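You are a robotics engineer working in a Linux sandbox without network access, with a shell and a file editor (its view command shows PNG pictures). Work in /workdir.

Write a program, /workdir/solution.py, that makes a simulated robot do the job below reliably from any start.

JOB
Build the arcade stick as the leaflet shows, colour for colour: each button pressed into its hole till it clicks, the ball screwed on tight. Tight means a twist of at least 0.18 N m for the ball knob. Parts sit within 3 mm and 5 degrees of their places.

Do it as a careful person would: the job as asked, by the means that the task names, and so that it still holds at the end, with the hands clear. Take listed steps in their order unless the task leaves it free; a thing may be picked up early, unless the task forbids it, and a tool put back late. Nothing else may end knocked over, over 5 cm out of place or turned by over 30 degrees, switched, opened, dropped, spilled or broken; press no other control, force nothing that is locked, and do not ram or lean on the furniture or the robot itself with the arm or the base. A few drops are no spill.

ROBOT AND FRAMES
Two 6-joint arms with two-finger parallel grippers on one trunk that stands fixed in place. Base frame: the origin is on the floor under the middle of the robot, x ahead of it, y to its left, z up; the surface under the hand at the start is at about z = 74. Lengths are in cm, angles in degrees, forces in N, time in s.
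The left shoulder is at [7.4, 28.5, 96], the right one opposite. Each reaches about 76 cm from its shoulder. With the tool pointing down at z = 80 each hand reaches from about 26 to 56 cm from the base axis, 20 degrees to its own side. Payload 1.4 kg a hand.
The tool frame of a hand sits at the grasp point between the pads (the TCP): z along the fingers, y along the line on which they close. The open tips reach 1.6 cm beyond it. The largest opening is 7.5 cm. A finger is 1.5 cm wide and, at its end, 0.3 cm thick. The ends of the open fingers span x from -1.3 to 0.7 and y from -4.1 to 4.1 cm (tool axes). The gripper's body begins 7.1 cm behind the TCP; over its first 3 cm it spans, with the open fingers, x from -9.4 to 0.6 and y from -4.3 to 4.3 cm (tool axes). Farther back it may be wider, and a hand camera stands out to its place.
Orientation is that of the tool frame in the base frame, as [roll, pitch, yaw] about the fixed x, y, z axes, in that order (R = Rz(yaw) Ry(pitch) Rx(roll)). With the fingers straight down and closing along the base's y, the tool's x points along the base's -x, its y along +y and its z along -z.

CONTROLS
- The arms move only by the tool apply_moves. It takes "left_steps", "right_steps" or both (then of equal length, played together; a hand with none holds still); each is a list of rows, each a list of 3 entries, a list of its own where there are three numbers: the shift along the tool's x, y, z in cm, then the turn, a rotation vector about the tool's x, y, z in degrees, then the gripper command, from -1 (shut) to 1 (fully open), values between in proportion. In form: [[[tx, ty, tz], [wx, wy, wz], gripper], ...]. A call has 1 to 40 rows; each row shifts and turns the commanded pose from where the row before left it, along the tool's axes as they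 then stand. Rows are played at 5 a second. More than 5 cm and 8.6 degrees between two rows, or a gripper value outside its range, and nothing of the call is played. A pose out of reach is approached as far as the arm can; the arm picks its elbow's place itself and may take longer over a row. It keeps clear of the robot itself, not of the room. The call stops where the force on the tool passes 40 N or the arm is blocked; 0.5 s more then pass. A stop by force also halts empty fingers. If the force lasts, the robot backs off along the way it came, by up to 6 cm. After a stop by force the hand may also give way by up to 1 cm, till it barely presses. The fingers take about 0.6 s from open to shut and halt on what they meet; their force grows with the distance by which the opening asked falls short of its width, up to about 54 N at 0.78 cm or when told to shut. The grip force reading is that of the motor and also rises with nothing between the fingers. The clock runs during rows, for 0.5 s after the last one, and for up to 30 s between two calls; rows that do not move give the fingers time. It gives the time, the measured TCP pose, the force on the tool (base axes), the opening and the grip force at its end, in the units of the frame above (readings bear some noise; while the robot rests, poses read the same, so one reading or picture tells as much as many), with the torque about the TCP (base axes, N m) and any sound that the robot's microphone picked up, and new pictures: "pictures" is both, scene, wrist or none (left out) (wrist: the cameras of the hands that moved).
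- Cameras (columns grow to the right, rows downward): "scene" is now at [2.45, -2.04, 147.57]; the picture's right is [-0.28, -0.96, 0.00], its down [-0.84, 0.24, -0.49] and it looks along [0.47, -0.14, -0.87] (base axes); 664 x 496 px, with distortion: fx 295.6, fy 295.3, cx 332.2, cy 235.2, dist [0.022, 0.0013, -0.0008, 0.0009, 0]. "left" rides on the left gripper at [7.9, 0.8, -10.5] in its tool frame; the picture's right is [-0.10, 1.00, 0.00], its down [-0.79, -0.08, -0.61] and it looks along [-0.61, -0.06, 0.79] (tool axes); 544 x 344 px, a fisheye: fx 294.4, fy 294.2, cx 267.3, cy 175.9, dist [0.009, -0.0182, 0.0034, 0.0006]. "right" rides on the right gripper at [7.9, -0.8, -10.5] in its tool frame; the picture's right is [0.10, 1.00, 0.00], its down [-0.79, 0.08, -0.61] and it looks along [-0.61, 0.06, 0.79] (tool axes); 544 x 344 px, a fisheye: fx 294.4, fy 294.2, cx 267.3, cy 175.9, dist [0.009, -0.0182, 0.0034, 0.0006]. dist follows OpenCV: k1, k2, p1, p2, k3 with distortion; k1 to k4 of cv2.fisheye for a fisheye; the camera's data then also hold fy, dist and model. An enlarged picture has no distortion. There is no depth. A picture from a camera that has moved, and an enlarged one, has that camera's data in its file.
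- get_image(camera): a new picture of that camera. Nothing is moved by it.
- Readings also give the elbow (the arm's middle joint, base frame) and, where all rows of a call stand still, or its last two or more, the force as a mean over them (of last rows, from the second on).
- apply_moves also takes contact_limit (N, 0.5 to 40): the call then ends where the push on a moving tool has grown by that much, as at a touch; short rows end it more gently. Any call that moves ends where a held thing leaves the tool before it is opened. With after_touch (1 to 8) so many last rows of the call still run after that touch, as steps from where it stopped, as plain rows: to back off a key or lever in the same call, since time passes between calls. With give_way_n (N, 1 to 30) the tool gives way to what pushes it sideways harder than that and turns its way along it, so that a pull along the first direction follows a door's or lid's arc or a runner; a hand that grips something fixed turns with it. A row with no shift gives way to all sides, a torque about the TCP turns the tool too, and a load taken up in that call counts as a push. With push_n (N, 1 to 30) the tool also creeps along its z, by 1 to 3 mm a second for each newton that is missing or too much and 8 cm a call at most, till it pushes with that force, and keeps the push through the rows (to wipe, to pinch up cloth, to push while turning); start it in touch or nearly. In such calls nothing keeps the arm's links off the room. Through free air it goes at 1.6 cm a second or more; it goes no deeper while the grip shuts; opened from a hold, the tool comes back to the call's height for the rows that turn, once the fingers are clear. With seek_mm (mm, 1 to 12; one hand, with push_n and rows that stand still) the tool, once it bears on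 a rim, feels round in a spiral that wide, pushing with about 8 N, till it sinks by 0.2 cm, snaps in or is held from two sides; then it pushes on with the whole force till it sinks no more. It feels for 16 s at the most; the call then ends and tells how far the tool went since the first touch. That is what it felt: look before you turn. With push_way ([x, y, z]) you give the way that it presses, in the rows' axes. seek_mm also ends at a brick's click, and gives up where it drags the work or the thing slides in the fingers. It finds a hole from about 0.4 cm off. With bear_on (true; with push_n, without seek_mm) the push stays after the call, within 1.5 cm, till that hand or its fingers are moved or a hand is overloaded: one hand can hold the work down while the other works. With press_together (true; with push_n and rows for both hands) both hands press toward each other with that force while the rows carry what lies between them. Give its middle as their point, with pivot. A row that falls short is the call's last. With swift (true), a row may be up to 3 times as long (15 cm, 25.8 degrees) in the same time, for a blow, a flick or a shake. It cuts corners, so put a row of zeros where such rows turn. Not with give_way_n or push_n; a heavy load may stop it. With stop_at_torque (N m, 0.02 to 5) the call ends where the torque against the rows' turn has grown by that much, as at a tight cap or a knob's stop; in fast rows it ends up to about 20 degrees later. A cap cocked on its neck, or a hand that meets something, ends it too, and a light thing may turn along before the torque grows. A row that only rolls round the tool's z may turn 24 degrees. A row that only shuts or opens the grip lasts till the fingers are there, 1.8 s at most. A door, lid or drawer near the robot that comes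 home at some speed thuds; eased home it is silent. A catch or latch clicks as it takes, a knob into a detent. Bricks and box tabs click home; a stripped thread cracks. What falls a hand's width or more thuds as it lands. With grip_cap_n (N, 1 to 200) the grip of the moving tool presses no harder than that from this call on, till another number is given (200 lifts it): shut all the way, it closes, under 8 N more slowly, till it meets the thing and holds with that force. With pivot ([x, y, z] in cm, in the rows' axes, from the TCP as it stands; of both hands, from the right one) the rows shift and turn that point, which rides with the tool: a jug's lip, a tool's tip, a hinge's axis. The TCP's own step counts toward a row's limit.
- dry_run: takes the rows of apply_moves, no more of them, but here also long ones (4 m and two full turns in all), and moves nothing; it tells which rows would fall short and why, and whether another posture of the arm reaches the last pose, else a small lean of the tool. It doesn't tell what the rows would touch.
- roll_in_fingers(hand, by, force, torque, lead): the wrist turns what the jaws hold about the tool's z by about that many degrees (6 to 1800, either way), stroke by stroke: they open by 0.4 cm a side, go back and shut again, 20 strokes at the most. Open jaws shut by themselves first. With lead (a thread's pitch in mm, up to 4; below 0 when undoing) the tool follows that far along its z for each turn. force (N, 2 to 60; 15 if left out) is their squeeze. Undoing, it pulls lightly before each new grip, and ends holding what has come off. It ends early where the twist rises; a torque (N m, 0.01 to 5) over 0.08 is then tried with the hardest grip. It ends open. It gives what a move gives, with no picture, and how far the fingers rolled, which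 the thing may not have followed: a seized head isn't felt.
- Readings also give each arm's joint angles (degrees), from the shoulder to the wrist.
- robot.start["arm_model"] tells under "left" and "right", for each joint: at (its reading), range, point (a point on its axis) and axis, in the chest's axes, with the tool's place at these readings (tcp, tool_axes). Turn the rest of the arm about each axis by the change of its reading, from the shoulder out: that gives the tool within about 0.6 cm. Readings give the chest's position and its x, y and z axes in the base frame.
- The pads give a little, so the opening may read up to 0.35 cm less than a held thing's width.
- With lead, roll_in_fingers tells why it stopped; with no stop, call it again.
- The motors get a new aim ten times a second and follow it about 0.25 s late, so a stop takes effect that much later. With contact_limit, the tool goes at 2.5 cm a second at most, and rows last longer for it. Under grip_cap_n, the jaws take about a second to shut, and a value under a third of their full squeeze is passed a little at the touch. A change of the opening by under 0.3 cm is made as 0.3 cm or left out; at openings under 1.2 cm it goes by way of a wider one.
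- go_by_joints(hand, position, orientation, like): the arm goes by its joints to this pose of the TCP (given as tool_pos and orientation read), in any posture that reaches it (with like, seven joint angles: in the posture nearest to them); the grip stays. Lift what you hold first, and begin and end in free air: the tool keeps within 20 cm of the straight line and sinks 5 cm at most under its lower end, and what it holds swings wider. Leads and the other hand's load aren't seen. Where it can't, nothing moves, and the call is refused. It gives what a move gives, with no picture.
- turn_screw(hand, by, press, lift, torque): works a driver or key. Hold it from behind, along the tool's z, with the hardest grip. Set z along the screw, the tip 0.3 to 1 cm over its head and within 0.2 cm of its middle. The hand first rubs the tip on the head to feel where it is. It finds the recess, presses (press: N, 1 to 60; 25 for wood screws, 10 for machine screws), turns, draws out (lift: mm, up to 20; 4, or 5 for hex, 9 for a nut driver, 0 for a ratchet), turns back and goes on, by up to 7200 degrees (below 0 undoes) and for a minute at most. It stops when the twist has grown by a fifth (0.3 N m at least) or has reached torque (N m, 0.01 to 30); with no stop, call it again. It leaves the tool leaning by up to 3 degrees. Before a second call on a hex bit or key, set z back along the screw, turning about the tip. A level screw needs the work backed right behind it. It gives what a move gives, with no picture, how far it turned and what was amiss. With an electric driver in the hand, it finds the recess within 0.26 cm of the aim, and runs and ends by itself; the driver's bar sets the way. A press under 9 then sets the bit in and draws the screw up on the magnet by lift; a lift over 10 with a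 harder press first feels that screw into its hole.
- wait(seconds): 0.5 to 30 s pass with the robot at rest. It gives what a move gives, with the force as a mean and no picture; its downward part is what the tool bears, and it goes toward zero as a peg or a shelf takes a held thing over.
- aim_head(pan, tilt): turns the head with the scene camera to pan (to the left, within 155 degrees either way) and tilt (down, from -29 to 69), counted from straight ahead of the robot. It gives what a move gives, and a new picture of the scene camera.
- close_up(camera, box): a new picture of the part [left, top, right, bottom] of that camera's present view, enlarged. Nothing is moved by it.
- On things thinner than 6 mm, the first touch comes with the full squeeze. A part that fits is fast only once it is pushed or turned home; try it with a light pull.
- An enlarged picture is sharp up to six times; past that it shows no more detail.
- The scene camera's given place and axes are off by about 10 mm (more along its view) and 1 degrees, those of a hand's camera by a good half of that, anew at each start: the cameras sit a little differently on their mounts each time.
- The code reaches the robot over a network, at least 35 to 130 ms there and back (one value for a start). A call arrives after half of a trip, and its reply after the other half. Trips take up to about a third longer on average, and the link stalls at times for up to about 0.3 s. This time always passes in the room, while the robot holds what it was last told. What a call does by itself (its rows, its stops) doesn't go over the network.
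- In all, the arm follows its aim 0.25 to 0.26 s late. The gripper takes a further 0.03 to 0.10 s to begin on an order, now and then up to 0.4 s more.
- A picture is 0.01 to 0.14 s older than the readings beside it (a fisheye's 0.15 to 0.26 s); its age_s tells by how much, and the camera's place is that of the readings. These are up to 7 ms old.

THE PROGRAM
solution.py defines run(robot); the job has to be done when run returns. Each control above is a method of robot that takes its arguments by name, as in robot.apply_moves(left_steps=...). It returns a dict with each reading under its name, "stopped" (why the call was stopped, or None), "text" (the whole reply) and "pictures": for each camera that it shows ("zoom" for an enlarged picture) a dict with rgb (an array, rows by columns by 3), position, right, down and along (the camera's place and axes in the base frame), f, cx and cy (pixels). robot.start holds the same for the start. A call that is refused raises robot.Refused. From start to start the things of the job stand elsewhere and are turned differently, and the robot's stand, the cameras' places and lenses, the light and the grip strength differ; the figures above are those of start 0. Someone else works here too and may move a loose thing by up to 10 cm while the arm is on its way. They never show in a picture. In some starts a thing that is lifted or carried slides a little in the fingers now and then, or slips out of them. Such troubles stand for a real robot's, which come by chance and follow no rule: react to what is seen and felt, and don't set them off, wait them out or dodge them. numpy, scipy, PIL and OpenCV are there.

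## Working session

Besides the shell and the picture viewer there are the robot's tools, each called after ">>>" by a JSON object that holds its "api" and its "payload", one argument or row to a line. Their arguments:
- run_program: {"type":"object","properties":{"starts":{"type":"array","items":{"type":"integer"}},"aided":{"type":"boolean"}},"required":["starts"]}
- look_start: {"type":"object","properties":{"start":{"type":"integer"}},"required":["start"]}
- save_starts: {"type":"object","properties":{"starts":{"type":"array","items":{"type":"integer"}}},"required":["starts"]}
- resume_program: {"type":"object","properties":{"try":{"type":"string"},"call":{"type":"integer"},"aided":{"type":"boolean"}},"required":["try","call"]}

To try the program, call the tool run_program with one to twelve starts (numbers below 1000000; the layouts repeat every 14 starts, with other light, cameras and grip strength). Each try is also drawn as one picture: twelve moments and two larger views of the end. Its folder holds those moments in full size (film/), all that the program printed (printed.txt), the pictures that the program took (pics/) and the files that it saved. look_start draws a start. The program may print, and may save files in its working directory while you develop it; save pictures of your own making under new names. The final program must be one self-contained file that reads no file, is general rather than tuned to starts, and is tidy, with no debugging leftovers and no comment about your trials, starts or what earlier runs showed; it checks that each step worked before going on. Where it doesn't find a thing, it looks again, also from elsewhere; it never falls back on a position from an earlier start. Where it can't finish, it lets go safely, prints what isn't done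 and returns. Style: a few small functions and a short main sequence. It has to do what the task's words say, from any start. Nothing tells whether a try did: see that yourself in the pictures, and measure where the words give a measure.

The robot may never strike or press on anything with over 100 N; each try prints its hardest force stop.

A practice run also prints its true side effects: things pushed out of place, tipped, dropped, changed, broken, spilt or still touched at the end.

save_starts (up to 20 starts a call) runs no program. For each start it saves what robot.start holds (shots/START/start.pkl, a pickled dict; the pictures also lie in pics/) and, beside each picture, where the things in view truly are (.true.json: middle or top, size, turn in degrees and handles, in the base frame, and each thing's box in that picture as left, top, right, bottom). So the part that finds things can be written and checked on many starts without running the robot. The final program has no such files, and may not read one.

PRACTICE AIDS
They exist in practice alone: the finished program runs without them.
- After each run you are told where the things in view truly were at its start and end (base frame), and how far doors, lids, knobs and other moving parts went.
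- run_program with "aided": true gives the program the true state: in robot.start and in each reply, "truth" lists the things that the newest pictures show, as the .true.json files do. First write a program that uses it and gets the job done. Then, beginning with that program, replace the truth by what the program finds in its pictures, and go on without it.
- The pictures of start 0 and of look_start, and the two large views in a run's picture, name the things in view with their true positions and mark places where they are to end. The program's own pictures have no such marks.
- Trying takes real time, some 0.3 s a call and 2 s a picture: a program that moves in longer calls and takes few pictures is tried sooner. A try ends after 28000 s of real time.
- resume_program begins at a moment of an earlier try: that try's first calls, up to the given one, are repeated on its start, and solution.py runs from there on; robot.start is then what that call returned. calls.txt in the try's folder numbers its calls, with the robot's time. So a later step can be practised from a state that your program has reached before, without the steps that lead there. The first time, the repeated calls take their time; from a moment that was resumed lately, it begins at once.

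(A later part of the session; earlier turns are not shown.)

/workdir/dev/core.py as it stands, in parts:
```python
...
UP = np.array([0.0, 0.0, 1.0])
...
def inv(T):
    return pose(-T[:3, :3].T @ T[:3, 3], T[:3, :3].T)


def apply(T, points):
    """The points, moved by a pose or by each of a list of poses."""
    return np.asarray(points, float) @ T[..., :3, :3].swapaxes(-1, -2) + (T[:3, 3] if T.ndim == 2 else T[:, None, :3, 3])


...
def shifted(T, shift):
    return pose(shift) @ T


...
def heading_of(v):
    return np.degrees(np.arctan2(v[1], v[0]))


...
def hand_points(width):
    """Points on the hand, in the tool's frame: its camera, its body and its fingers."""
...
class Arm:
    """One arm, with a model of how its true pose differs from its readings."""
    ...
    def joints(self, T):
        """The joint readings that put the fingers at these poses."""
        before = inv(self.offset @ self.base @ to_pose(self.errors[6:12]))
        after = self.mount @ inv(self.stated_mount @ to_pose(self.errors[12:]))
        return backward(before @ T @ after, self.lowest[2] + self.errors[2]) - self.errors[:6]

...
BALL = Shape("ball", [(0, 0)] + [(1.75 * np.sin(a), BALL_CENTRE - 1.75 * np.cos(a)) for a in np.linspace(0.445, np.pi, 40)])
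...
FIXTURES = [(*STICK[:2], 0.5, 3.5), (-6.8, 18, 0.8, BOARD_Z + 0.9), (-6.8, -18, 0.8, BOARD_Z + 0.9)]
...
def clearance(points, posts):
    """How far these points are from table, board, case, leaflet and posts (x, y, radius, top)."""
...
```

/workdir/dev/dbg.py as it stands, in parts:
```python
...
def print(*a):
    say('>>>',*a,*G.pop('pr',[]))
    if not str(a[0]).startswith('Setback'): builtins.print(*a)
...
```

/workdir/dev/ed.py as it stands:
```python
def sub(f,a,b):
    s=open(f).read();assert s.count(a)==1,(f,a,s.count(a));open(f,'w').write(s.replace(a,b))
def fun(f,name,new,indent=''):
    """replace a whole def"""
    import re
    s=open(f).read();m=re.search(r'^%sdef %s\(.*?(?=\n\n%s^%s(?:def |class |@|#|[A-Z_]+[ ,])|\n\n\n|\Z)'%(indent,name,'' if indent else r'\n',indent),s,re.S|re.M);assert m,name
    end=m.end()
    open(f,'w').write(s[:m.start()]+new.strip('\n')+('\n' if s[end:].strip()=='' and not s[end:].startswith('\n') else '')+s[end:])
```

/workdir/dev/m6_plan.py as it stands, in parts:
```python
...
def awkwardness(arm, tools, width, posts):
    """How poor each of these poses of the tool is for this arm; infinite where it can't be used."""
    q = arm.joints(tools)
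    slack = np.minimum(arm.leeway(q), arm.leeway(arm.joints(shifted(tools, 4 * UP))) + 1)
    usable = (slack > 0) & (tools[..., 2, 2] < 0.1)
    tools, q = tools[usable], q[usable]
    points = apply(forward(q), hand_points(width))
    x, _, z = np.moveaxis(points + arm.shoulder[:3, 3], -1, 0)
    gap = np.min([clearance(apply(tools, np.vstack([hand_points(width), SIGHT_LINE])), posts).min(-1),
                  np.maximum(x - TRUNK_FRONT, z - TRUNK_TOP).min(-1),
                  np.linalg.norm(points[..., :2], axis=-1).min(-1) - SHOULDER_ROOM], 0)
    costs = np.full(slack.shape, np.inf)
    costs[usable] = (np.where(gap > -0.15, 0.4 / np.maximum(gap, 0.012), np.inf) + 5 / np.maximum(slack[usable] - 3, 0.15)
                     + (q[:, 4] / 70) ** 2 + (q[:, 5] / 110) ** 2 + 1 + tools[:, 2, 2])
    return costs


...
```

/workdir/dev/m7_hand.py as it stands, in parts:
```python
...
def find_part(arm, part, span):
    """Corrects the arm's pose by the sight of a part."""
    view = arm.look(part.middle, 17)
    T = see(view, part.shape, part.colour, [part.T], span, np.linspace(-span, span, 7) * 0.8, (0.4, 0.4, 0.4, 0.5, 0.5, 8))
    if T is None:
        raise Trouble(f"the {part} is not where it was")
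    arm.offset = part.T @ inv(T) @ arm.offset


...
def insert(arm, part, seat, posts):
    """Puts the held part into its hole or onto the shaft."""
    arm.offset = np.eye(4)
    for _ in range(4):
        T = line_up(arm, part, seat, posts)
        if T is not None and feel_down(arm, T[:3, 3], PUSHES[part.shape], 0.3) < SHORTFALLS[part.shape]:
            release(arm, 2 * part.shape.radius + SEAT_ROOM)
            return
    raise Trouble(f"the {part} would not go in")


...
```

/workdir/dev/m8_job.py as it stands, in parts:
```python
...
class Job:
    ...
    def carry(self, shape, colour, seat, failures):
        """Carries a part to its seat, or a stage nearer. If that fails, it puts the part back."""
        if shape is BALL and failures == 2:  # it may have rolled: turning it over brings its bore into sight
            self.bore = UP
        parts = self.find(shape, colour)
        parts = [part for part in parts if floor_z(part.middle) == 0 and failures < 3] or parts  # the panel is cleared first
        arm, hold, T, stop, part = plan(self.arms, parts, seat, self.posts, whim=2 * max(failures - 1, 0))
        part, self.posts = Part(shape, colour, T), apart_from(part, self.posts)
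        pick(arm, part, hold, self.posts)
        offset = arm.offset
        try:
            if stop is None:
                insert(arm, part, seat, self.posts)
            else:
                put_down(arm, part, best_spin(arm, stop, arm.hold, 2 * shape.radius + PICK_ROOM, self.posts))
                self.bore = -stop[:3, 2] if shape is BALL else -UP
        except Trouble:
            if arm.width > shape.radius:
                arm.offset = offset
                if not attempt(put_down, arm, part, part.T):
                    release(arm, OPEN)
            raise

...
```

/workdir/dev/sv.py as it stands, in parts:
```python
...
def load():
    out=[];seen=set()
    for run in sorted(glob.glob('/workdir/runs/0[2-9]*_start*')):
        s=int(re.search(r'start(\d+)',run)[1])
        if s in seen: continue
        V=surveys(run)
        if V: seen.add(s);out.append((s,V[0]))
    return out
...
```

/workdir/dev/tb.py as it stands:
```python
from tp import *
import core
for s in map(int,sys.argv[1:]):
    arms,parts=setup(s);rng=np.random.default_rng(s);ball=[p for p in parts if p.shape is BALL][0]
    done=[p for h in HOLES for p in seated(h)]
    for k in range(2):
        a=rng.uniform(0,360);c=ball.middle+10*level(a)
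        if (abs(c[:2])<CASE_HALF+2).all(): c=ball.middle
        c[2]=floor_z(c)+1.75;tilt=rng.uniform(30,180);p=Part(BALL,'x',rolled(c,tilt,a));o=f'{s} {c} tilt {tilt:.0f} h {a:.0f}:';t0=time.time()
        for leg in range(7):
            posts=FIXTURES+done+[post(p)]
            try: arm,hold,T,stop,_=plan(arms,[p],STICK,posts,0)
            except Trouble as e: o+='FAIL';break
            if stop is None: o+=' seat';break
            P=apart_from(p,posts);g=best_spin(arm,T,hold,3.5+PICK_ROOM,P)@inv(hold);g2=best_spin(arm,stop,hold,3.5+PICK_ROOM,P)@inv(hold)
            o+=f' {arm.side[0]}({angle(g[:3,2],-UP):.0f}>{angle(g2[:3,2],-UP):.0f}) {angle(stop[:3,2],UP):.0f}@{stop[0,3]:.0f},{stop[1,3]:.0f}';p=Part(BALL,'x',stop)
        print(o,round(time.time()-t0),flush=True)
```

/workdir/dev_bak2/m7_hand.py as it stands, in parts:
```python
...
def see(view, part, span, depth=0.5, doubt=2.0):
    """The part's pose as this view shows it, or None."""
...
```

>>> {"api": "run_program", "payload": {
  "starts": [86,93,88,73],
  "aided": true
}}

```text
start 86: the program ran to its end; ended at 486 s after 316 calls; force stops 0; side effects: none; picture: runs/040_start86/film.png
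truly, at the start (base frame, cm): arcade stick case middle [63.6, -0.6, 79.2], turned -89.0 degrees; shaft sleeve middle [43.1, 4.1, 75.3], turned -152.0 degrees; dust washer middle [56.6, 23.3, 75.8], turned -89.0 degrees; arcade button middle [63.6, -24.8, 76.3], turned -22.0 degrees; arcade button middle [37.3, 15.1, 75.4], turned 60.0 degrees; arcade button middle [39.4, -4.3, 75.4], turned 156.0 degrees; arcade button middle [35.9, 6.1, 75.4], turned -23.0 degrees; arcade button middle [55.5, -22.0, 76.3], turned -103.0 degrees; arcade button middle [49.6, 2.4, 76.3], turned -89.0 degrees; arcade button middle [42.9, 22.7, 75.4], turned 4.0 degrees; arcade button middle [49.6, -23.2, 76.3], turned 144.0 degrees; ball knob middle [35.9, -18.2, 75.7], turned -122.0 degrees; arcade stick work board middle [62.8, -0.6, 74.8], turned -89.0 degrees
truly, at the end (base frame, cm): arcade stick case middle [63.7, -0.7, 79.2], turned -90.0 degrees; shaft sleeve middle [43.1, 4.1, 75.3], turned -152.0 degrees; dust washer middle [56.9, 23.0, 75.8], turned -87.0 degrees; arcade button middle [63.6, -24.8, 76.3], turned -22.0 degrees; arcade button middle [37.3, 15.1, 75.4], turned 60.0 degrees; arcade button middle [39.4, -4.3, 75.4], turned 156.0 degrees; arcade button middle [35.9, 6.1, 75.4], turned -23.0 degrees; arcade button middle [55.6, -22.0, 76.3], turned -103.0 degrees; arcade button middle [49.6, 2.4, 76.3], turned -89.0 degrees; arcade button middle [42.9, 22.7, 75.4], turned 4.0 degrees; arcade button middle [49.7, -23.2, 76.3], turned 144.0 degrees; ball knob middle [63.6, 7.1, 84.7], turned -76.0 degrees
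on

start 93: the program ran to its end; ended at 685 s after 376 calls; force stops 1, the hardest at 40 N; side effects: arcade board is still touched; arcade case is still touched; picture: runs/040_start93/film.png
truly, at the start (base frame, cm): arcade stick case middle [68.2, 9.6, 79.2], turned -90.0 degrees; shaft sleeve middle [46.4, 8.6, 75.3], turned -119.0 degrees; dust washer middle [61.4, 33.6, 75.8], turned -90.0 degrees; arcade button middle [41.5, -10.4, 75.4], turned -82.0 degrees; arcade button middle [37.8, 26.2, 75.4], turned -25.0 degrees; arcade button middle [45.5, 3.9, 75.4], turned 93.0 degrees; arcade button middle [44.0, 13.5, 75.4], turned 172.0 degrees; arcade button middle [62.9, -17.3, 76.3], turned -154.0 degrees; arcade button middle [54.2, 12.7, 76.3], turned -90.0 degrees; arcade button middle [37.5, 10.6, 75.4], turned 129.0 degrees; arcade button middle [47.4, -6.6, 75.4], turned -49.0 degrees; ball knob middle [65.6, -10.2, 76.6], turned 26.0 degrees
truly, at the end (base frame, cm): arcade stick case middle [68.2, 9.6, 79.2], turned -90.0 degrees; shaft sleeve middle [46.4, 8.6, 75.3], turned -119.0 degrees; dust washer middle [61.4, 33.6, 75.8], turned -90.0 degrees; arcade button middle [41.5, -10.4, 75.4], turned -82.0 degrees; arcade button middle [37.8, 26.2, 75.4], turned -25.0 degrees; arcade button middle [39.7, 0.4, 75.4], turned 93.0 degrees; arcade button middle [44.0, 13.5, 75.4], turned 172.0 degrees; arcade button middle [62.9, -17.3, 76.3], turned -154.0 degrees; arcade button middle [54.2, 12.8, 76.3], turned -90.0 degrees; arcade button middle [37.5, 10.6, 75.4], turned 129.0 degrees; arcade button middle [44.8, -7.5, 75.6], turned -50.0 degrees; ball knob middle [65.6, -10.2, 76.6], turned 26.0 degrees; arcade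 stick work board middle [67.4, 9.6, 74.8], turned -90.0 degrees; arcade stick leaflet middle [96.0, 6.9, 87.3], turned -90.0 degrees
Traceback (most recent call last):
  File "solution.py", line 1536, in run
    try: main(Spy(robot))
         ~~~~^^^^^^^^^^^^
  File "solution.py", line 1541, in main
    j.bring(BALL,'blue',STICK);print('on')
    ~~~~~~~^^^^^^^^^^^^^^^^^^^
  File "solution.py", line 1464, in g
    r=f(*a,**k)
  File "solution.py", line 1379, in bring
    raise Trouble(f"the {colour} {shape.name} could not be fitted")
<run_path>.Trouble: the blue ball could not be fitted

start 88: the program ran to its end; ended at 651 s after 424 calls; force stops 0; side effects: none; picture: runs/040_start88/film.png
truly, at the start (base frame, cm): arcade stick case middle [58.0, -7.0, 79.2], turned -90.0 degrees; shaft sleeve middle [39.9, 18.6, 74.7], turned 90.0 degrees; dust washer middle [51.2, 17.0, 75.8], turned -90.0 degrees; arcade button middle [32.2, -18.6, 75.4], turned 30.0 degrees; arcade button middle [45.4, 18.0, 76.3], turned -14.0 degrees; arcade button middle [32.4, -5.4, 75.4], turned -102.0 degrees; arcade button middle [35.1, -11.7, 75.4], turned 171.0 degrees; arcade button middle [37.5, -27.8, 75.4], turned -28.0 degrees; arcade button middle [36.5, 4.0, 75.4], turned 122.0 degrees; arcade button middle [35.9, 16.1, 75.4], turned 140.0 degrees; arcade button middle [44.8, -29.7, 76.3], turned 55.0 degrees; ball knob middle [56.0, -31.0, 76.6], turned -121.0 degrees; teal t-shirt middle [60.2, 37.0, 75.1], its own corners (two of the hem, then the upper outer ends) [[44.5, 32.4, 74.9], [44.5, 41.6, 75.0], [54.7, 47.0, 75.0], [54.7, 26.9, 75.0]], the middle of its top edge [41.9, 37.0, 74.2], 28% lying open; arcade stick work board middle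 [57.2, -7.0, 74.8], turned -90.0 degrees
truly, at the end (base frame, cm): arcade stick case middle [58.0, -7.0, 79.2], turned -90.0 degrees; shaft sleeve middle [39.9, 18.6, 74.7], turned 90.0 degrees; dust washer middle [51.2, 17.0, 75.8], turned -90.0 degrees; arcade button middle [32.2, -18.6, 75.4], turned 30.0 degrees; arcade button middle [45.4, 18.0, 76.3], turned -14.0 degrees; arcade button middle [32.4, -5.4, 75.4], turned -102.0 degrees; arcade button middle [35.1, -11.7, 75.4], turned 171.0 degrees; arcade button middle [37.5, -27.8, 75.4], turned -28.0 degrees; arcade button middle [36.5, 4.0, 75.4], turned 122.0 degrees; arcade button middle [35.9, 16.1, 75.4], turned 140.0 degrees; arcade button middle [44.8, -29.7, 76.3], turned 55.0 degrees; ball knob middle [58.0, 0.8, 84.7], turned 19.0 degrees; teal t-shirt middle [60.2, 37.0, 75.1], its own corners (two of the hem, then the upper outer ends) [[44.5, 32.4, 74.9], [44.5, 41.6, 75.0], [54.7, 47.0, 75.0], [54.7, 26.9, 75.0]], the middle of its top edge [41.9, 37.0, 74.2], 28% lying open
on

start 73: the program ran to its end; ended at 363 s after 242 calls; force stops 0; side effects: none; picture: runs/040_start73/film.png
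truly, at the start (base frame, cm): arcade stick case middle [63.0, -7.0, 79.2], turned -90.0 degrees; shaft sleeve middle [44.7, 18.7, 75.3], turned -141.0 degrees; dust washer middle [56.2, 17.0, 75.8], turned -90.0 degrees; arcade button middle [49.1, -34.2, 76.3], turned -96.0 degrees; arcade button middle [35.9, 0.1, 75.4], turned 76.0 degrees; arcade button middle [39.7, -11.6, 75.4], turned 86.0 degrees; arcade button middle [41.3, 12.6, 75.4], turned 153.0 degrees; arcade button middle [39.8, -33.9, 75.4], turned -25.0 degrees; arcade button middle [42.4, 1.1, 75.4], turned -50.0 degrees; arcade button middle [49.8, 19.8, 76.3], turned -93.0 degrees; arcade button middle [55.6, -37.2, 75.6], turned -11.0 degrees; ball knob middle [49.5, -27.0, 76.6], turned 176.0 degrees
truly, at the end (base frame, cm): arcade stick case middle [63.1, -7.0, 79.2], turned -90.0 degrees; shaft sleeve middle [44.7, 18.7, 75.3], turned -141.0 degrees; dust washer middle [56.2, 17.0, 75.8], turned -90.0 degrees; arcade button middle [49.1, -34.2, 76.3], turned -96.0 degrees; arcade button middle [35.9, 0.1, 75.4], turned 76.0 degrees; arcade button middle [39.7, -11.6, 75.4], turned 86.0 degrees; arcade button middle [41.3, 12.6, 75.4], turned 153.0 degrees; arcade button middle [39.8, -33.9, 75.4], turned -25.0 degrees; arcade button middle [42.4, 1.1, 75.4], turned -50.0 degrees; arcade button middle [49.8, 19.8, 76.3], turned -93.0 degrees; arcade button middle [55.6, -37.2, 75.6], turned -11.0 degrees; ball knob middle [63.0, 0.8, 84.7], turned -131.0 degrees
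on
```

```bash
cd /workdir/runs; for s in 86 88 73 93; do echo "## $s"; grep -E "plan|>>>|bore|feel|find_part.*none|!!" 040_start$s/dbg.txt | cut -c1-175 | head -34; done
```

```text
## 86
    bore [0. 0. 1.] 180 supposed [0. 0. 1.]
  plan right lean 128 from [-27.97 -17.25  -2.67] to (array([-18.63, -12.  ,  -3.46]), array([-0.87,  0.  , -0.5 ]))
    feel 1.29 12 foot [ 0.01 -0.02  1.35] | 2.7(0.5) 2.3(1.1) 2.0(1.2) 1.8(0.2) 1.6(0.5) 1.4(0.9) 1.4(1.3) 1.3(1.3) 1.3(1.7,0.5:3) 1.3(1.2,1:3) 1.3(0.6,1.5:5)
    bore [ 0.87 -0.    0.5 ] 120 supposed [ 0.87 -0.    0.5 ]
  plan left lean 64 from [-18.13 -12.94  -3.46] to (array([-6.3, 10. ,  0. ]), array([0., 0., 1.]))
    feel 1.83 9 foot [ 0.03 -0.02  1.97] | 2.3(0.6) 2.3(1.5) 2.1(1.3) 1.9(1.7) 1.9(1.7) 1.9(1.7,0.5:-1) 1.9(0.8,1:2) 1.8(0.7,1.5:2)
    bore [-0.41  0.21  0.89] 153 supposed [-0. -0. -1.]
  plan left lean 176 from [-6.53  9.89  3.15] to (array([-32.68, -22.82,  -3.46]), array([ 0.43, -0.75, -0.5 ]))
    feel 0.04 13 foot [ 0.05 -0.04  0.19] | 2.5(1.0) 2.2(0.9) 2.0(0.5) 1.8(0.7) 1.6(1.1) 1.4(1.1) 1.3(1.5) 1.1(1.6) 0.9(0.7) 0.7(0.2) 0.5(1.1) 0.0(2.3)
    bore [ 0.   -0.01  1.  ] 179 supposed [-0.43  0.75  0.5 ]
  plan right lean 156 from [-31.93 -24.96  -2.67] to (array([-31.32, -13.19,  -3.46]), array([-0.43,  0.75, -0.5 ]))
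    feel 1.6 12 foot [-0.12  0.12  1.71] | 2.3(1.0) 2.0(1.0) 1.8(2.0) 1.7(1.9) 1.7(2.4) 1.7(2.6) 1.7(2.1,0.5:5) 1.7(1.4) 1.7(0.6,0.5:4) 1.7(0.4,1:5) 1.6(0.6,1.5:4)
    bore [ 0.43 -0.77  0.47] 118 supposed [ 0.43 -0.75  0.5 ]
  plan left lean 64 from [-31.67 -13.23  -3.51] to (array([-6.3, 10. ,  0. ]), array([0., 0., 1.]))
    feel 1.48 11 foot [ 0.08 -0.25  1.63] | 2.3(0.6) 2.1(0.9) 1.7(2.2) 1.5(2.2) 1.5(1.3) 1.5(3.0) 1.5(4.1) 1.5(3.0,0.5:-0) 1.5(2.1,1:1) 1.5(1.3,1.5:-0)
>>> Setback: the left hand did not get to its place.
    bore [ 0.46 -0.74  0.49] 120 supposed [ 0.43 -0.75  0.5 ]
  plan left lean 64 from [-31.5  -13.48  -3.47] to (array([-6.3, 10. ,  0. ]), array([0., 0., 1.]))
    feel 3.01 7 foot [ 0.22 -0.05  3.11] | 3.1(2.1) 3.1(2.3) 3.1(2.4) 3.1(2.4,0.5:-0) 3.0(2.3,1:-1) 3.0(2.2,1.5:0)
    bore [-0. -0. -1.] 0 supposed [-0. -0. -1.]
  plan left lean 40 from [-7.37 11.43  0.  ] to None
    feel 0.09 9 foot [ 0.03 -0.02  0.06] | 1.2(2.5) 0.4(0.7) 0.5(0.5) 0.4(1.0) 0.4(1.1) 0.4(1.1) 0.3(1.3,0.5:4) 0.1(0.5)
>>> on
## 88
    bore [0. 0. 1.] 180 supposed [0. 0. 1.]
  plan right lean 136 from [ -2.08 -23.97  -1.77] to (array([-31.32, -25.19,  -3.46]), array([-0.43,  0.75, -0.5 ]))
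    feel 2.09 9 foot [-0.08  0.15  2.16] | 2.6(1.2) 2.4(0.5) 2.2(0.1) 2.1(0.2) 2.1(0.3) 2.1(0.4,0.5:4) 2.1(0.6,1:5) 2.1(0.7,1.5:6)
    bore [ 0.43 -0.75  0.5 ] 120 supposed [ 0.43 -0.75  0.5 ]
  plan right lean 116 from [-31.99 -25.32  -3.46] to (array([-13.98,  -1.18,  -4.14]), array([0.43, 0.75, 0.5 ]))
    feel inf 6 foot [ 0.92 -0.25  3.03] | 2.8(6.1) 2.9(6.6) 2.9(7.4,0.5:7) 3.0(7.6,1:7) 3.0(7.5,1.5:6)
    bore [-0.43 -0.75 -0.5 ] 60 supposed [-0.43 -0.75 -0.5 ]
  plan right lean 72 from [-16.06   0.62  -4.14] to (array([-6.3, 10. ,  0. ]), array([0., 0., 1.]))
    feel 1.27 12 foot [-0.04 -0.05  1.38] | 2.4(0.7) 2.1(1.6) 1.8(2.0) 1.4(2.7) 1.3(1.6) 1.3(2.4) 1.3(2.6) 1.4(1.7) 1.3(0.3,0.5:3) 1.3(0.5,1:4) 1.3(0.6,1.5:4)
    bore [ 0.4  -0.32  0.86] 149 supposed [-0. -0. -1.]
  plan left lean 76 from [-6.33 10.35  3.11] to (array([-31.32,  10.81,  -5.04]), array([-0.43,  0.75,  0.5 ]))
    feel 2.31 7 foot [-0.25  0.25  2.34] | 2.3(0.5) 2.3(0.5) 2.3(0.6) 2.3(0.6,0.5:2) 2.3(0.6,1:3) 2.3(0.6,1.5:3)
    bore [ 0.43 -0.75 -0.5 ] 60 supposed [ 0.43 -0.75 -0.5 ]
  plan right lean 60 from [-29.69  11.56  -5.04] to (array([-6.3, 10. ,  0. ]), array([0., 0., 1.]))
    feel 1.32 14 foot [ 0.   -0.04  1.35] | 2.6(0.6) 2.4(0.7) 2.2(1.1) 2.1(0.8) 2.0(0.8) 1.8(1.3) 1.6(0.6) 1.5(0.5) 1.4(0.5) 1.4(0.2) 1.3(0.3,0.5:2) 1.3(0.2,1:2) 1.3(0.2,1.5:3
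>>> Setback: the right hand did not get to its place.
    bore [ 0.43 -0.75 -0.5 ] 60 supposed [ 0.43 -0.75 -0.5 ]
  plan right lean 60 from [-29.67  11.37  -5.04] to (array([-6.3, 10. ,  0. ]), array([0., 0., 1.]))
    feel 1.05 13 foot [0.16 0.39 1.09] | 2.4(0.6) 2.2(1.2) 2.1(4.0) 1.8(2.4) 1.4(0.1) 1.4(1.0) 1.2(2.0) 1.1(2.0) 1.1(1.9) 1.0(1.8,0.5:3) 1.0(1.4,1:4) 1.0(1.7,1.5:2)
>>> Setback: the right hand did not get to its place.
    bore [0. 0. 1.] 180 supposed [0. 0. 1.]
  plan right lean 128 from [-30.2   12.97  -2.67] to (array([-12.62, -13.19,  -2.56]), array([-0.43,  0.75, -0.5 ]))
    feel 1.52 11 foot [ 0.05 -0.08  1.63] | 2.5(1.0) 2.3(2.2) 2.2(2.8) 1.8(1.3) 1.6(1.0) 1.5(0.9) 1.5(0.9) 1.6(0.9,0.5:2) 1.5(0.9,1:5) 1.5(0.9,1.5:5)
    bore [-0.98 -0.01  0.19] 101 supposed [ 0.43 -0.75  0.5 ]
  plan right lean 100 from [-15.57 -12.5   -3.05] to (array([-32.68,  10.81,  -5.04]), array([0.43, 0.75, 0.5 ]))
    feel 2.01 11 foot [0.14 0.22 2.07] | 2.3(0.2) 2.2(0.4) 2.1(2.5) 2.1(4.2) 2.1(4.0) 2.1(3.6,0.5:1) 2.0(3.3,1:1) 2.1(3.0,0.5:-2) 2.0(1.1,1:-1) 2.0(0.8,1.5:-1)
    bore [-0.43 -0.75 -0.5 ] 60 supposed [-0.43 -0.75 -0.5 ]
  plan right lean 64 from [-30.59  11.04  -5.04] to (array([-6.3, 10. ,  0. ]), array([0., 0., 1.]))
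    feel 2.01 10 foot [ 0.03 -0.01  2.04] | 2.5(0.8) 2.1(1.4) 2.1(0.7) 2.0(1.0) 2.0(1.8) 2.1(2.8) 2.0(1.9,0.5:-1) 2.0(1.1,1:-2) 2.0(0.7,1.5:1)
    bore [-0. -0. -1.] 0 supposed [-0. -0. -1.]
  plan left lean 40 from [-6.64  9.41  0.  ] to None
    feel 0.09 7 foot [0.02 0.09 0.14] | 0.9(1.2) 0.6(1.2) 0.4(1.0) 0.1(1.0) 0.1(1.0) 0.1(1.0)
>>> on
## 73
    bore [0. 0. 1.] 180 supposed [0. 0. 1.]
  plan right lean 136 from [-13.58 -19.95  -1.77] to (array([-31.32, -19.19,  -3.46]), array([-0.43,  0.75, -0.5 ]))
    feel 1.24 12 foot [-0.04  0.07  1.31] | 2.3(0.6) 2.0(0.5) 1.7(0.4) 1.5(0.6) 1.3(0.2) 1.3(0.4) 1.3(0.9) 1.3(0.8) 1.3(0.7,0.5:4) 1.3(1.0,1:6) 1.2(1.2,1.5:5)
    bore [ 0.43 -0.75  0.5 ] 120 supposed [ 0.43 -0.75  0.5 ]
  plan right lean 64 from [-31.43 -19.57  -3.46] to (array([ -6.3, -10. ,   0. ]), array([0., 0., 1.]))
    feel 1.7 11 foot [ 0.05 -0.09  1.8 ] | 2.6(1.1) 2.4(1.6) 2.3(1.7) 1.9(1.1) 1.8(0.9) 1.7(0.8) 1.7(0.9) 1.7(0.8,0.5:1) 1.7(0.8,1:-0) 1.7(0.4,1.5:1)
    bore [0.04 0.   1.  ] 178 supposed [-0. -0. -1.]
  plan right lean 116 from [ -6.52 -10.52   3.33] to (array([-14.67,   0.  ,  -4.14]), array([0.87, 0.  , 0.5 ]))
    feel 1.45 12 foot [0.14 0.04 1.48] | 2.4(0.7) 2.1(1.0) 1.9(1.0) 1.6(1.4) 1.5(0.5) 1.5(1.5) 1.5(2.2) 1.5(3.0) 1.5(3.1,0.5:2) 1.5(2.5,1:-0) 1.5(1.9,1.5:2)
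    bore [-0.87 -0.   -0.5 ] 60 supposed [-0.87 -0.   -0.5 ]
  plan right lean 76 from [-14.09  -0.03  -4.14] to (array([-6.3,  5. ,  0. ]), array([0., 0., 1.]))
    feel 1.31 11 foot [0.07 0.09 1.48] | 2.1(1.0) 1.9(0.2) 1.5(0.6) 1.4(0.8) 1.4(1.2) 1.4(2.0) 1.4(2.1) 1.4(1.3,0.5:1) 1.3(1.0,1:2) 1.3(0.1,1.5:-0)
    bore [-0. -0. -1.] 0 supposed [-0. -0. -1.]
  plan left lean 48 from [-5.51  4.36  0.  ] to None
    feel -0.02 14 foot [-0.02  0.12  0.07] | 0.9(0.3) 0.7(1.1) 0.6(1.1) 0.4(1.1) 0.4(1.1) 0.4(1.1) 0.4(1.0) 0.4(0.9,0.5:3) 0.3(1.0,1:4) 0.3(1.0,1.5:5) 0.2(0.9,2:3) 0.2(0.7,2.5
>>> on
## 93
    bore [0. 0. 1.] 180 supposed [0. 0. 1.]
  plan left lean 128 from [ -2.8  -19.78  -1.77] to (array([-18.63,  24.  ,  -3.46]), array([-0.87,  0.  , -0.5 ]))
>>> Setback: the left hand did not get to its place.
    bore [0. 0. 1.] 180 supposed [0. 0. 1.]
  plan left lean 128 from [ -2.8  -19.78  -1.77] to (array([-18.63,  24.  ,  -3.46]), array([-0.87,  0.  , -0.5 ]))
>>> Setback: the left hand did not get to its place.
    bore [0. 0. 1.] 180 supposed [0. 0. 1.]
  plan left lean 128 from [ -2.8  -19.78  -1.77] to (array([-18.63,  24.  ,  -3.46]), array([-0.87,  0.  , -0.5 ]))
>>> Setback: the left hand did not get to its place.
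    bore [0. 0. 1.] 180 supposed [0. 0. 1.]
  plan left lean 128 from [ -2.8  -19.78  -1.77] to (array([-18.63,  24.  ,  -3.46]), array([-0.87,  0.  , -0.5 ]))
>>> Setback: the left hand did not get to its place.
    bore [0. 0. 1.] 180 supposed [0. 0. 1.]
  plan left lean 124 from [ -2.8  -19.78  -1.77] to (array([-18.63,  24.  ,  -3.46]), array([-0.87,  0.  , -0.5 ]))
>>> Setback: the left hand did not get to its place.
    bore [0. 0. 1.] 180 supposed [0. 0. 1.]
  plan left lean 128 from [ -2.8  -19.78  -1.77] to (array([-18.63,  24.  ,  -3.46]), array([-0.87,  0.  , -0.5 ]))
>>> Setback: the left hand did not get to its place.
    bore [0. 0. 1.] 180 supposed [0. 0. 1.]
  plan left lean 140 from [ -2.8  -19.79  -1.77] to (array([-19.32,  25.18,  -3.46]), array([-0.43, -0.75, -0.5 ]))
>>> Setback: the left hand did not get to its place.
    bore [0. 0. 1.] 180 supposed [0. 0. 1.]
  plan left lean 168 from [ -2.8  -19.79  -1.77] to (array([-21.37,  24.  ,  -3.46]), array([ 0.87,  0.  , -0.5 ]))
    k32 find_part blue ball none 0.00 0.00 [ -1.53 -18.86  -2.01] d [1.27 0.92 1.43] tilt 180.0 (array([ -2.6, -19.8,  -3.4]), 0, 26.0)
>>> Setback: the blue ball is not where it was.
    bore [0. 0. 1.] 180 supposed [0. 0. 1.]
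  plan left lean 124 from [ -2.8  -19.79  -1.77] to (array([-18.63,  24.  ,  -3.46]), array([-0.87,  0.  , -0.5 ]))
>>> Setback: the left hand did not get to its place.
    bore [0. 0. 1.] 180 supposed [0. 0. 1.]
  plan left lean 132 from [ -2.79 -19.79  -1.77] to (array([-18.63,  24.  ,  -3.46]), array([-0.87,  0.  , -0.5 ]))
>>> Setback: the left hand did not get to its place.
    bore [0. 0. 1.] 180 supposed [0. 0. 1.]
  plan left lean 140 from [ -2.79 -19.79  -1.77] to (array([-19.32,  25.18,  -3.46]), array([-0.43, -0.75, -0.5 ]))
   !! 297 apply_moves ['stopped in row 2 (left hand): the force on the tool passed its limit at 40 N (the readings are from after the stop); the commanded pose is now the meas
```

```bash
cd /workdir/runs; sed -n 1,22p 040_start93/dbg.txt | cut -c1-220; grep -A60 -m1 '!! 297' 040_start93/dbg.txt | grep -vE "survey|find_case|seated|bore|inspect" | cut -c1-260 | head -24; echo; grep -B9 -A9 -m1 "did not get" 040_start86/dbg.txt | grep -vE "survey|find_case|seated|bore|inspect" | cut -c1-200;  grep -E "^  (left|right) " 040_start8[68]/dbg.txt; grep settle 040_start88/dbg.txt
```

```text
    k0 find_case marks 450 cam z 68.6 [ 0.38  0.02 -0.09  0.67 -0.2   0.91]
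leaflet ['red', 'yellow', 'green', 'white', 'green', 'red', 'white', 'yellow'] case [68.42  7.69 80.1 ]
  left 4 [-0.51  0.08 -0.04  1.46 -0.33 -2.52]
  right 4 [-0.61  0.41 -0.11 -1.63  0.14 -3.3 ]
== blue ball [0.  7.8 0. ] call 46 t 66.1 wall 101
    k0 find_case marks 451 cam z 68.6 [ 0.01  0.   -0.03  0.   -0.05  0.  ]
    k1 seated blue ball none 0.12 0.08 [0.02 7.71 4.23] d [ 0.02 -0.09  0.07] tilt 0.2 (array([ -2.6, -19.8,  -3.4]), 0, 26.0)
    survey b(-3,-20)9.3 r(-15,3)2.7 y(-31,16)2.4 g(-6,-26)2.3 b(-22,-1)2.1 y(-22,-16)2.0 g(-23,-5)1.9 r(-28,-19)1.5 w(-30,1)1.5 w(-24,4)1.5 w(-20,-16)1.3 w(-13,3)1.2 o(-7,24)1.1 w(-30,17)1.1 w(-22,-6)1.1 w(-26,-20)1.0 w(
    k2 inspect blue ball OK 0.87 0.81 [ -2.53 -19.82  -3.59] d [ 0.57 -0.32 -0.15] tilt 0.0 (array([ -2.6, -19.8,  -3.4]), 0, 26.0)
    bore [0. 0. 1.] 180 supposed [0. 0. 1.]
    k3 inspect blue ball none 0.14 0.85 [-22.36   0.05  -4.28] d [-0.18  0.87  0.05] tilt 0.0 (array([ -2.6, -19.8,  -3.4]), 0, 26.0)
  plan left lean 128 from [ -2.8  -19.78  -1.77] to (array([-18.63,  24.  ,  -3.46]), array([-0.87,  0.  , -0.5 ]))
    k4 find_part blue ball OK 0.79 0.99 [ -2.64 -19.81  -3.43] d [ 0.16 -0.03  0.01] tilt 179.7 (array([ -2.6, -19.8,  -3.4]), 0, 26.0)
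>>> Setback: the left hand did not get to its place.
    k0 find_case marks 451 cam z 68.6 [-0. -0. -0. -0.  0.  0.]
    k5 seated blue ball none 0.15 0.00 [-0.    7.82  4.51] d [-0.    0.02  0.34] tilt 0.0 (array([ -2.6, -19.8,  -3.4]), 0, 26.0)
    survey b(-3,-20)9.3 r(-15,3)2.7 y(-31,16)2.4 g(-6,-26)2.3 b(-22,-1)2.2 g(-23,-5)1.9 r(-28,-19)1.6 y(-22,-16)1.5 w(-30,1)1.5 w(-24,4)1.5 w(-21,-16)1.3 w(-13,3)1.2 o(-7,24)1.1 w(-30,17)1.1 w(-22,-6)1.1 w(-26,-20)0.9 w(
    k6 inspect blue ball OK 0.87 0.81 [ -2.52 -19.83  -3.59] d [ 0.58 -0.32 -0.16] tilt 0.0 (array([ -2.6, -19.8,  -3.4]), 0, 26.0)
    bore [0. 0. 1.] 180 supposed [0. 0. 1.]
    k7 inspect blue ball none 0.15 0.90 [-22.35   0.05  -4.29] d [-0.16  0.87  0.04] tilt 0.0 (array([ -2.6, -19.8,  -3.4]), 0, 26.0)
  plan left lean 128 from [ -2.8  -19.78  -1.77] to (array([-18.63,  24.  ,  -3.46]), array([-0.87,  0.  , -0.5 ]))
    k8 find_part blue ball OK 0.79 0.97 [ -2.7  -19.88  -3.43] d [ 0.1  -0.1   0.01] tilt 178.7 (array([ -2.6, -19.8,  -3.4]), 0, 26.0)
   !! 297 apply_moves ['stopped in row 2 (left hand): the force on the tool passed its limit at 40 N (the readings are from after the stop); the commanded pose is now the measured one']
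>>> Setback: the left arm was stopped (stopped in row 2 (left hand): the force on the tool passed its limit at 40 N (the readings are from after the stop); the commanded pose is now the measured one).
  plan left lean 140 from [ -2.79 -19.79  -1.77] to (array([-19.32,  25.18,  -3.46]), array([-0.43, -0.75, -0.5 ]))
    k47 find_part blue ball OK 0.82 1.00 [ -2.64 -19.92  -3.51] d [ 0.15 -0.13 -0.07] tilt 179.7 (array([ -2.6, -19.8,  -3.4]), 0, 26.0)
>>> Setback: the left hand did not get to its place.
  plan left lean 124 from [ -2.8  -19.79  -1.77] to (array([-18.63,  24.  ,  -3.46]), array([-0.87,  0.  , -0.5 ]))
    k51 find_part blue ball OK 0.76 0.99 [ -2.7  -19.9   -3.41] d [ 0.1  -0.11  0.03] tilt 179.8 (array([ -2.6, -19.8,  -3.4]), 0, 26.0)
>>> Setback: the left hand did not get to its place.
  plan left lean 124 from [ -2.79 -19.8   -1.77] to (array([-18.63,  24.  ,  -3.46]), array([-0.87,  0.  , -0.5 ]))
    k55 find_part blue ball OK 0.89 0.98 [ -2.63 -19.83  -3.38] d [ 0.16 -0.04  0.05] tilt 179.3 (array([ -2.6, -19.8,  -3.4]), 0, 26.0)
>>> Setback: the left hand did not get to its place.
>>> Traceback (most recent call last):
  File "solution.py", line 1536, in run
    try: main(Spy(robot))
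         ~~~~^^^^^^^^^^^^
  File "solution.py", line 1541, in main
    j.bring(BALL,'blue',STICK);print('on')
    ~~~~~~~^^^^^^^^^^^^^^^^^^^
  File "solution.py", line 1464, in g
    r=f(*a,**k)
  File "solution.py", line 1379, in bring
    raise Trouble(f"the {colour} {shape.name} could not be fitted")
<run_path>.Trouble: the blue ball could not be fitted


  plan left lean 64 from [-31.67 -13.23  -3.51] to (array([-6.3, 10. ,  0. ]), array([0., 0., 1.]))
    k24 find_part blue ball OK 0.98 0.94 [-32.59 -12.03  -4.34] d [-0.19 -0.08 -0.05] tilt 117.8 (array([-32.41, -11.74,  -4.3 ]), 126, -74.0)
    k25 find_part blue ball OK 1.00 0.82 [-32.45 -11.92  -4.33] d [-0.06  0.03 -0.04] tilt 117.7 (array([-32.41, -11.74,  -4.3 ]), 126, -74.0)
    picked tool [-32.51 -11.64  -3.78] dq [-0.03  0.48  0.4  -0.36  0.16 -0.21] F [-0.4, 2.5, 2.4] w 3.28 22.9
    feel 1.48 11 foot [ 0.08 -0.25  1.63] | 2.3(0.6) 2.1(0.9) 1.7(2.2) 1.5(2.2) 1.5(1.3) 1.5(3.0) 1.5(4.1) 1.5(3.0,0.5:-0) 1.5(2.1,1:1) 1.5(1.3,1.5:-0)
>>> Setback: the left hand did not get to its place.
  plan left lean 64 from [-31.5  -13.48  -3.47] to (array([-6.3, 10. ,  0. ]), array([0., 0., 1.]))
    k29 find_part blue ball OK 0.99 0.92 [-32.48 -12.19  -4.34] d [-0.21  0.06 -0.05] tilt 119.2 (array([-32.32, -12.04,  -4.3 ]), 126, -85.0)
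    k30 find_part blue ball OK 0.99 0.78 [-32.27 -12.33  -4.31] d [-0.   -0.08 -0.02] tilt 119.5 (array([-32.32, -12.04,  -4.3 ]), 126, -85.0)
040_start86/dbg.txt:  left 5 [ 0.64  0.12 -0.36  3.59  0.89 -1.76]
040_start86/dbg.txt:  right 5 [ 0.47 -0.1   0.63  0.11  1.67 -3.14]
040_start88/dbg.txt:  left 5 [-0.08  0.4   0.08 -2.88  1.46  1.43]
040_start88/dbg.txt:  right 5 [-0.02 -0.11 -0.17 -6.33 -0.66 -3.  ]
      settle 14 [-0.3  -0.13 -0.37]
```

View /workdir/runs/040_start93/film.png

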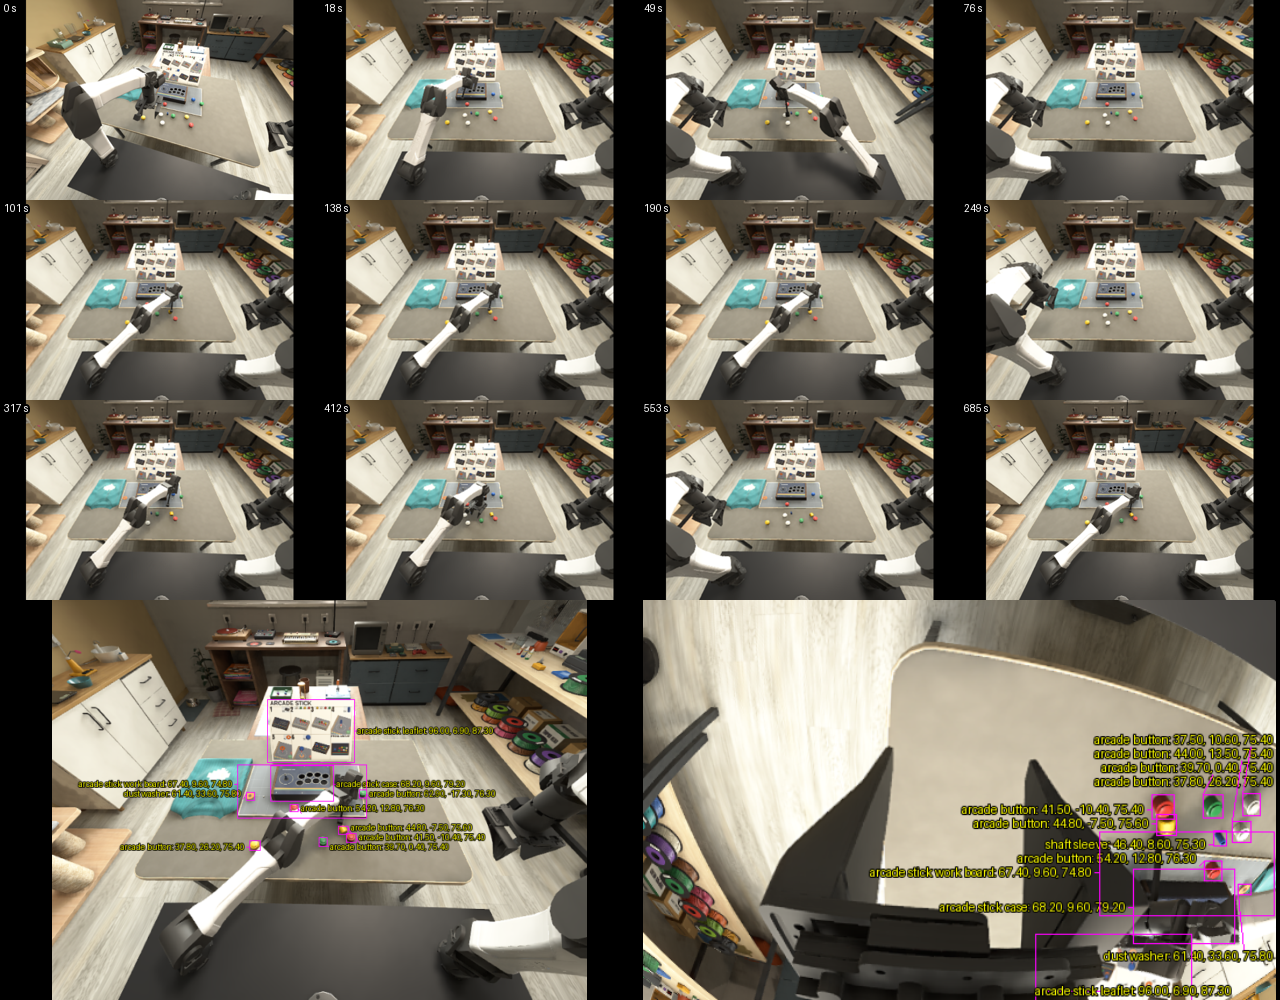

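```bash
cd /workdir/dev; cat > x.py <<'E'
from reg import *
np.set_printoptions(precision=2,suppress=True,linewidth=200)
def arms_of(run):
    d=pickle.load(open(sorted(glob.glob(f'/workdir/runs/{run}/ck*.pkl'))[0],'rb'));out=[]
    for v in d['arms']:
        a=Arm.__new__(Arm);a.__dict__.update(v);out.append(a)
    return out
L,R=arms_of('040_start93')
d=pickle.load(open(glob.glob('/workdir/runs/040_start93/k004*')[0],'rb'))
tool=shifted(d['T']@inv(L.mount),-4*UP);print(tool,heading_of(tool[:3,2]),L.joints(tool))
P=hand_points(5.2);c=clearance(apply(tool,P),FIXTURES);k=np.argsort(c)[:6];print(np.c_[P[k],apply(tool,P[k]),c[k]])
print('case corner in tool',apply(inv(tool),[(-9,-13.5,0),(-9,-11,0),(-9,-8,0),(-9,-5,0),(-6,-13.5,0),(-3,-13.5,0)]))
E
python3 x.py; cat body.py | head -30; ls ../runs/040_start93/film
```

```text
[[ -0.62   0.     0.79  -7.06]
 [  0.     1.    -0.   -16.53]
 [ -0.79  -0.    -0.62  -2.82]
 [  0.     0.     0.     1.  ]] -0.2533916948774891 [-39.84  79.75  34.12  19.66  30.47 -24.34]
[[  0.6    3.3   -1.2   -8.36 -13.22  -2.55  -0.28]
 [  0.     3.3   -1.2   -7.99 -13.23  -2.08  -0.27]
 [ -2.4    3.3   -1.2   -6.51 -13.23  -0.19  -0.19]
 [  0.6    3.05   0.5   -7.02 -13.48  -3.6   -0.02]
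 [  0.     3.05   0.5   -6.65 -13.48  -3.13  -0.02]
 [ -1.3    3.05   0.5   -5.85 -13.48  -2.1   -0.02]]
case corner in tool [[-1.01  3.02 -3.28]
 [-1.    5.52 -3.29]
 [-1.    8.52 -3.3 ]
 [-0.99 11.52 -3.31]
 [-2.86  3.03 -0.92]
 [-4.72  3.05  1.44]]
import pickle,re,numpy as np,glob
from core import *
np.set_printoptions(precision=1,suppress=True,linewidth=200)
D=pickle.load(open(glob.glob('../runs/023_start5/k*dry.pkl')[0],'rb'))['D']
R=[]
for side,T,t in D:
    S=pose((6,30 if side=='left' else -30,96))
    m=re.search(r"\(row (\d+): ([^;]*); short by ([\d.]+) cm and ([\d.]+)",t)
    if not m: continue
    k=int(m.group(1));why=m.group(2)
    if k==1: continue
    W=shifted(S@T,(-(k-1)*.7+float(m.group(3)),0,0))
    R.append((side,W,why,backward(inv(S)@W)))
if __name__=='__main__':
  import collections;print(collections.Counter(r[2] for r in R))
  for side,W,why,q in sorted(R,key=lambda r:angle(r[1][:3,2],-UP)):
    if 'body' not in why: continue
    H=hand_points(5);P=apply(W,H);g=np.maximum(P[:,0]-18.5,P[:,2]-87);i=g.argmin()
    if g[i]>-0.9: print(side[0],W[:3,3],round(angle(W[:3,2],-UP)),round(heading_of(W[:3,2])),'gap',g[i].round(1),P[i],H[i],q.round(0))
  print(np.sort([np.maximum(apply(W,hand_points(5))[:,0]-18.5,apply(W,hand_points(5))[:,2]-87).min() for s,W,why,q in R if 'body' in why]))
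00_0s.png
01_18s.png
02_49s.png
03_76s.png
04_101s.png
05_138s.png
06_190s.png
07_249s.png
08_317s.png
09_412s.png
10_553s.png
11_685s.png
```

```bash
cd /workdir/dev; cat > x.py <<'E'
from ed import *
sub('m6_plan.py',"usable = (slack > 0) &","usable = (slack > 0.1) &")
sub('m7_hand.py','''    T = see(view, part.shape, part.colour, [part.T], span, np.linspace(-span, span, 7) * 0.8, (0.4, 0.4, 0.4, 0.5, 0.5, 8))
''','''    doubt = (0.4, 0.4, 0.4) + ((0.01, 0.01, 0.01) if part.shape is BALL else (0.5, 0.5, 8))
    T = see(view, part.shape, part.colour, [part.T], span, np.linspace(-span, span, 7) * 0.8, doubt)
''')
sub('m7_hand.py','''    """Puts the held part into its hole or onto the shaft."""
    arm.offset = np.eye(4)
''','''    """Puts the held part into its hole or onto the shaft."""
''')
sub('m8_job.py',"        offset = arm.offset\n","        offset, arm.offset = arm.offset, np.eye(4)\n")
E
python3 x.py; ./mk.sh; export OMP_NUM_THREADS=1; python3 tb.py 0 1 2 3 4 5 6 > /tmp/o1 & python3 tb.py 7 8 9 10 11 12 13 > /tmp/o2; wait; cat /tmp/o1 /tmp/o2 | grep -E "FAIL|(>.*){3}"; python3 tp.py 0 1 2 3 4 5 6 > /tmp/o1 & python3 tp.py 7 8 9 10 11 12 13 > /tmp/o2; wait; cat /tmp/o1 /tmp/o2 | cut -c1-250
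```

```text
1 [-27.  -33.2  -4.2] tilt 173 h 184: r(19>48) 120@-31,17 l(21>40) 60@-27,-12 r(0>60) 0@-6,10 seat 46
1 [-10.8 -24.6  -3.3] tilt 172 h 52: r(58>8) 120@-31,7 r(21>40) 60@-25,-25 l(52>8) 0@-20,18 seat 39
4 [  7.4 -27.5  -3.3] tilt 107 h 340: r(50>36) 120@-31,11 r(21>20) 120@-25,-13 l(56>64) 0@-6,10 seat 40
5 [ -3.5 -34.4  -4.2] tilt 151 h 290: r(5>28) 120@-31,-1 l(25>36) 60@-25,25 r(52>8) 0@-32,-18 seat 45
0 [1, -3] 3s bu:r28[1] bu:r36[1] bu:r32[2] bu:r28[1] bu:r24[1] bu:r24[1] bu:r20[1] bu:r16[1] sl:r36[1] wa:r36[1] ba:r36[1] r 19
1 [1, -6] 3s bu:r40[2] bu:r40[2] bu:r40[2] bu:r32[1] bu:r32[1] bu:r36[2] bu:r28[2] bu:r24[1] sl:l36[1] wa:l32[1] ba:r44[1] l 19
2 [3, 0] 2s bu:l48[2] bu:r52[2] bu:r44[2] bu:r40[2] bu:l40[2] bu:r44[2] bu:r40[2] bu:r40[1] sl:l40[1] wa:l36[2] ba:l44[1] l 19
3 [0, -2] 2s bu:r48[2] bu:r56[2] bu:r40[2] bu:r40[1] bu:r36[1] bu:r40[2] bu:r40[1] bu:r32[1] sl:l44[1] wa:l40[3] ba:r48[1] l 18
4 [-3, -6] 9s bu:r44[2] bu:r40[2] bu:r40[2] bu:r32[2] bu:r32[1] bu:r40[2] bu:r28[2] bu:r32[1] sl:l76(-6,5)l36[1] wa:l32[1] ba:r44[1] l 19
5 [2, -2] 3s bu:r40[2] bu:r40[2] bu:r40[1] bu:r32[1] bu:l32[1] bu:r32[2] bu:r44[1] bu:r24[1] sl:l32[1] wa:l28[1] ba:r44[1] l 19
6 [0, 1] 2s bu:r44[2] bu:r48[2] bu:r44[2] bu:r40[2] bu:l40[2] bu:r40[2] bu:r40[1] bu:r32[1] sl:l40[1] wa:l36[2] ba:r52[1] l 19
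7 [0, 0] 3s bu:r36[1] bu:r36[2] bu:r32[2] bu:r28[1] bu:r24[1] bu:r40[1] bu:r24[1] bu:r-12[2] sl:r40[1] wa:l32[1] ba:r40[1] l 19
8 [0, 3] 5s bu:l52[2] bu:l56[2] bu:l32(-6,10)l60[3] bu:r56[2] bu:l44[2] bu:l48[2] bu:l52[2] bu:r48[2] sl:l44[1] wa:l40[2] ba:l56[1] l 18
9 [1, -1] 14s bu:l48[2] bu:l56[2] bu:l60[3] bu:r24(-13,-24)r60[2] bu:r32(-20,-12)l40[2] bu:l44[2] bu:l48[2] bu:r52[2] sl:l44[1] wa:l40[2] ba:r48(-20,-6)l44[1] l 19
10 [0, 0] 3s bu:r40[1] bu:r36[2] bu:r32[2] bu:r28[1] bu:r28[1] bu:r28[1] bu:r24[1] bu:r20[1] sl:r40[1] wa:l32[1] ba:r40[1] l 19
11 [0, -1] 3s bu:r40[2] bu:r40[2] bu:r36[2] bu:r32[1] bu:r48[1] bu:r40[1] bu:r28[1] bu:r24[1] sl:l32[1] wa:l28[1] ba:r44[1] l 19
12 [2, 6] 3s bu:l40[2] bu:r40[2] bu:r40[2] bu:r36[1] bu:l32[1] bu:r40[2] bu:r48[2] bu:r28[1] sl:l32[1] wa:l28[1] ba:r48[1] l 19
13 [-1, -3] 3s bu:r56[2] bu:r44[2] bu:r40[2] bu:r40[1] bu:r36[1] bu:r40[2] bu:r40[1] bu:r28[1] sl:l44[1] wa:l40[4] ba:r48[1] l 18
```

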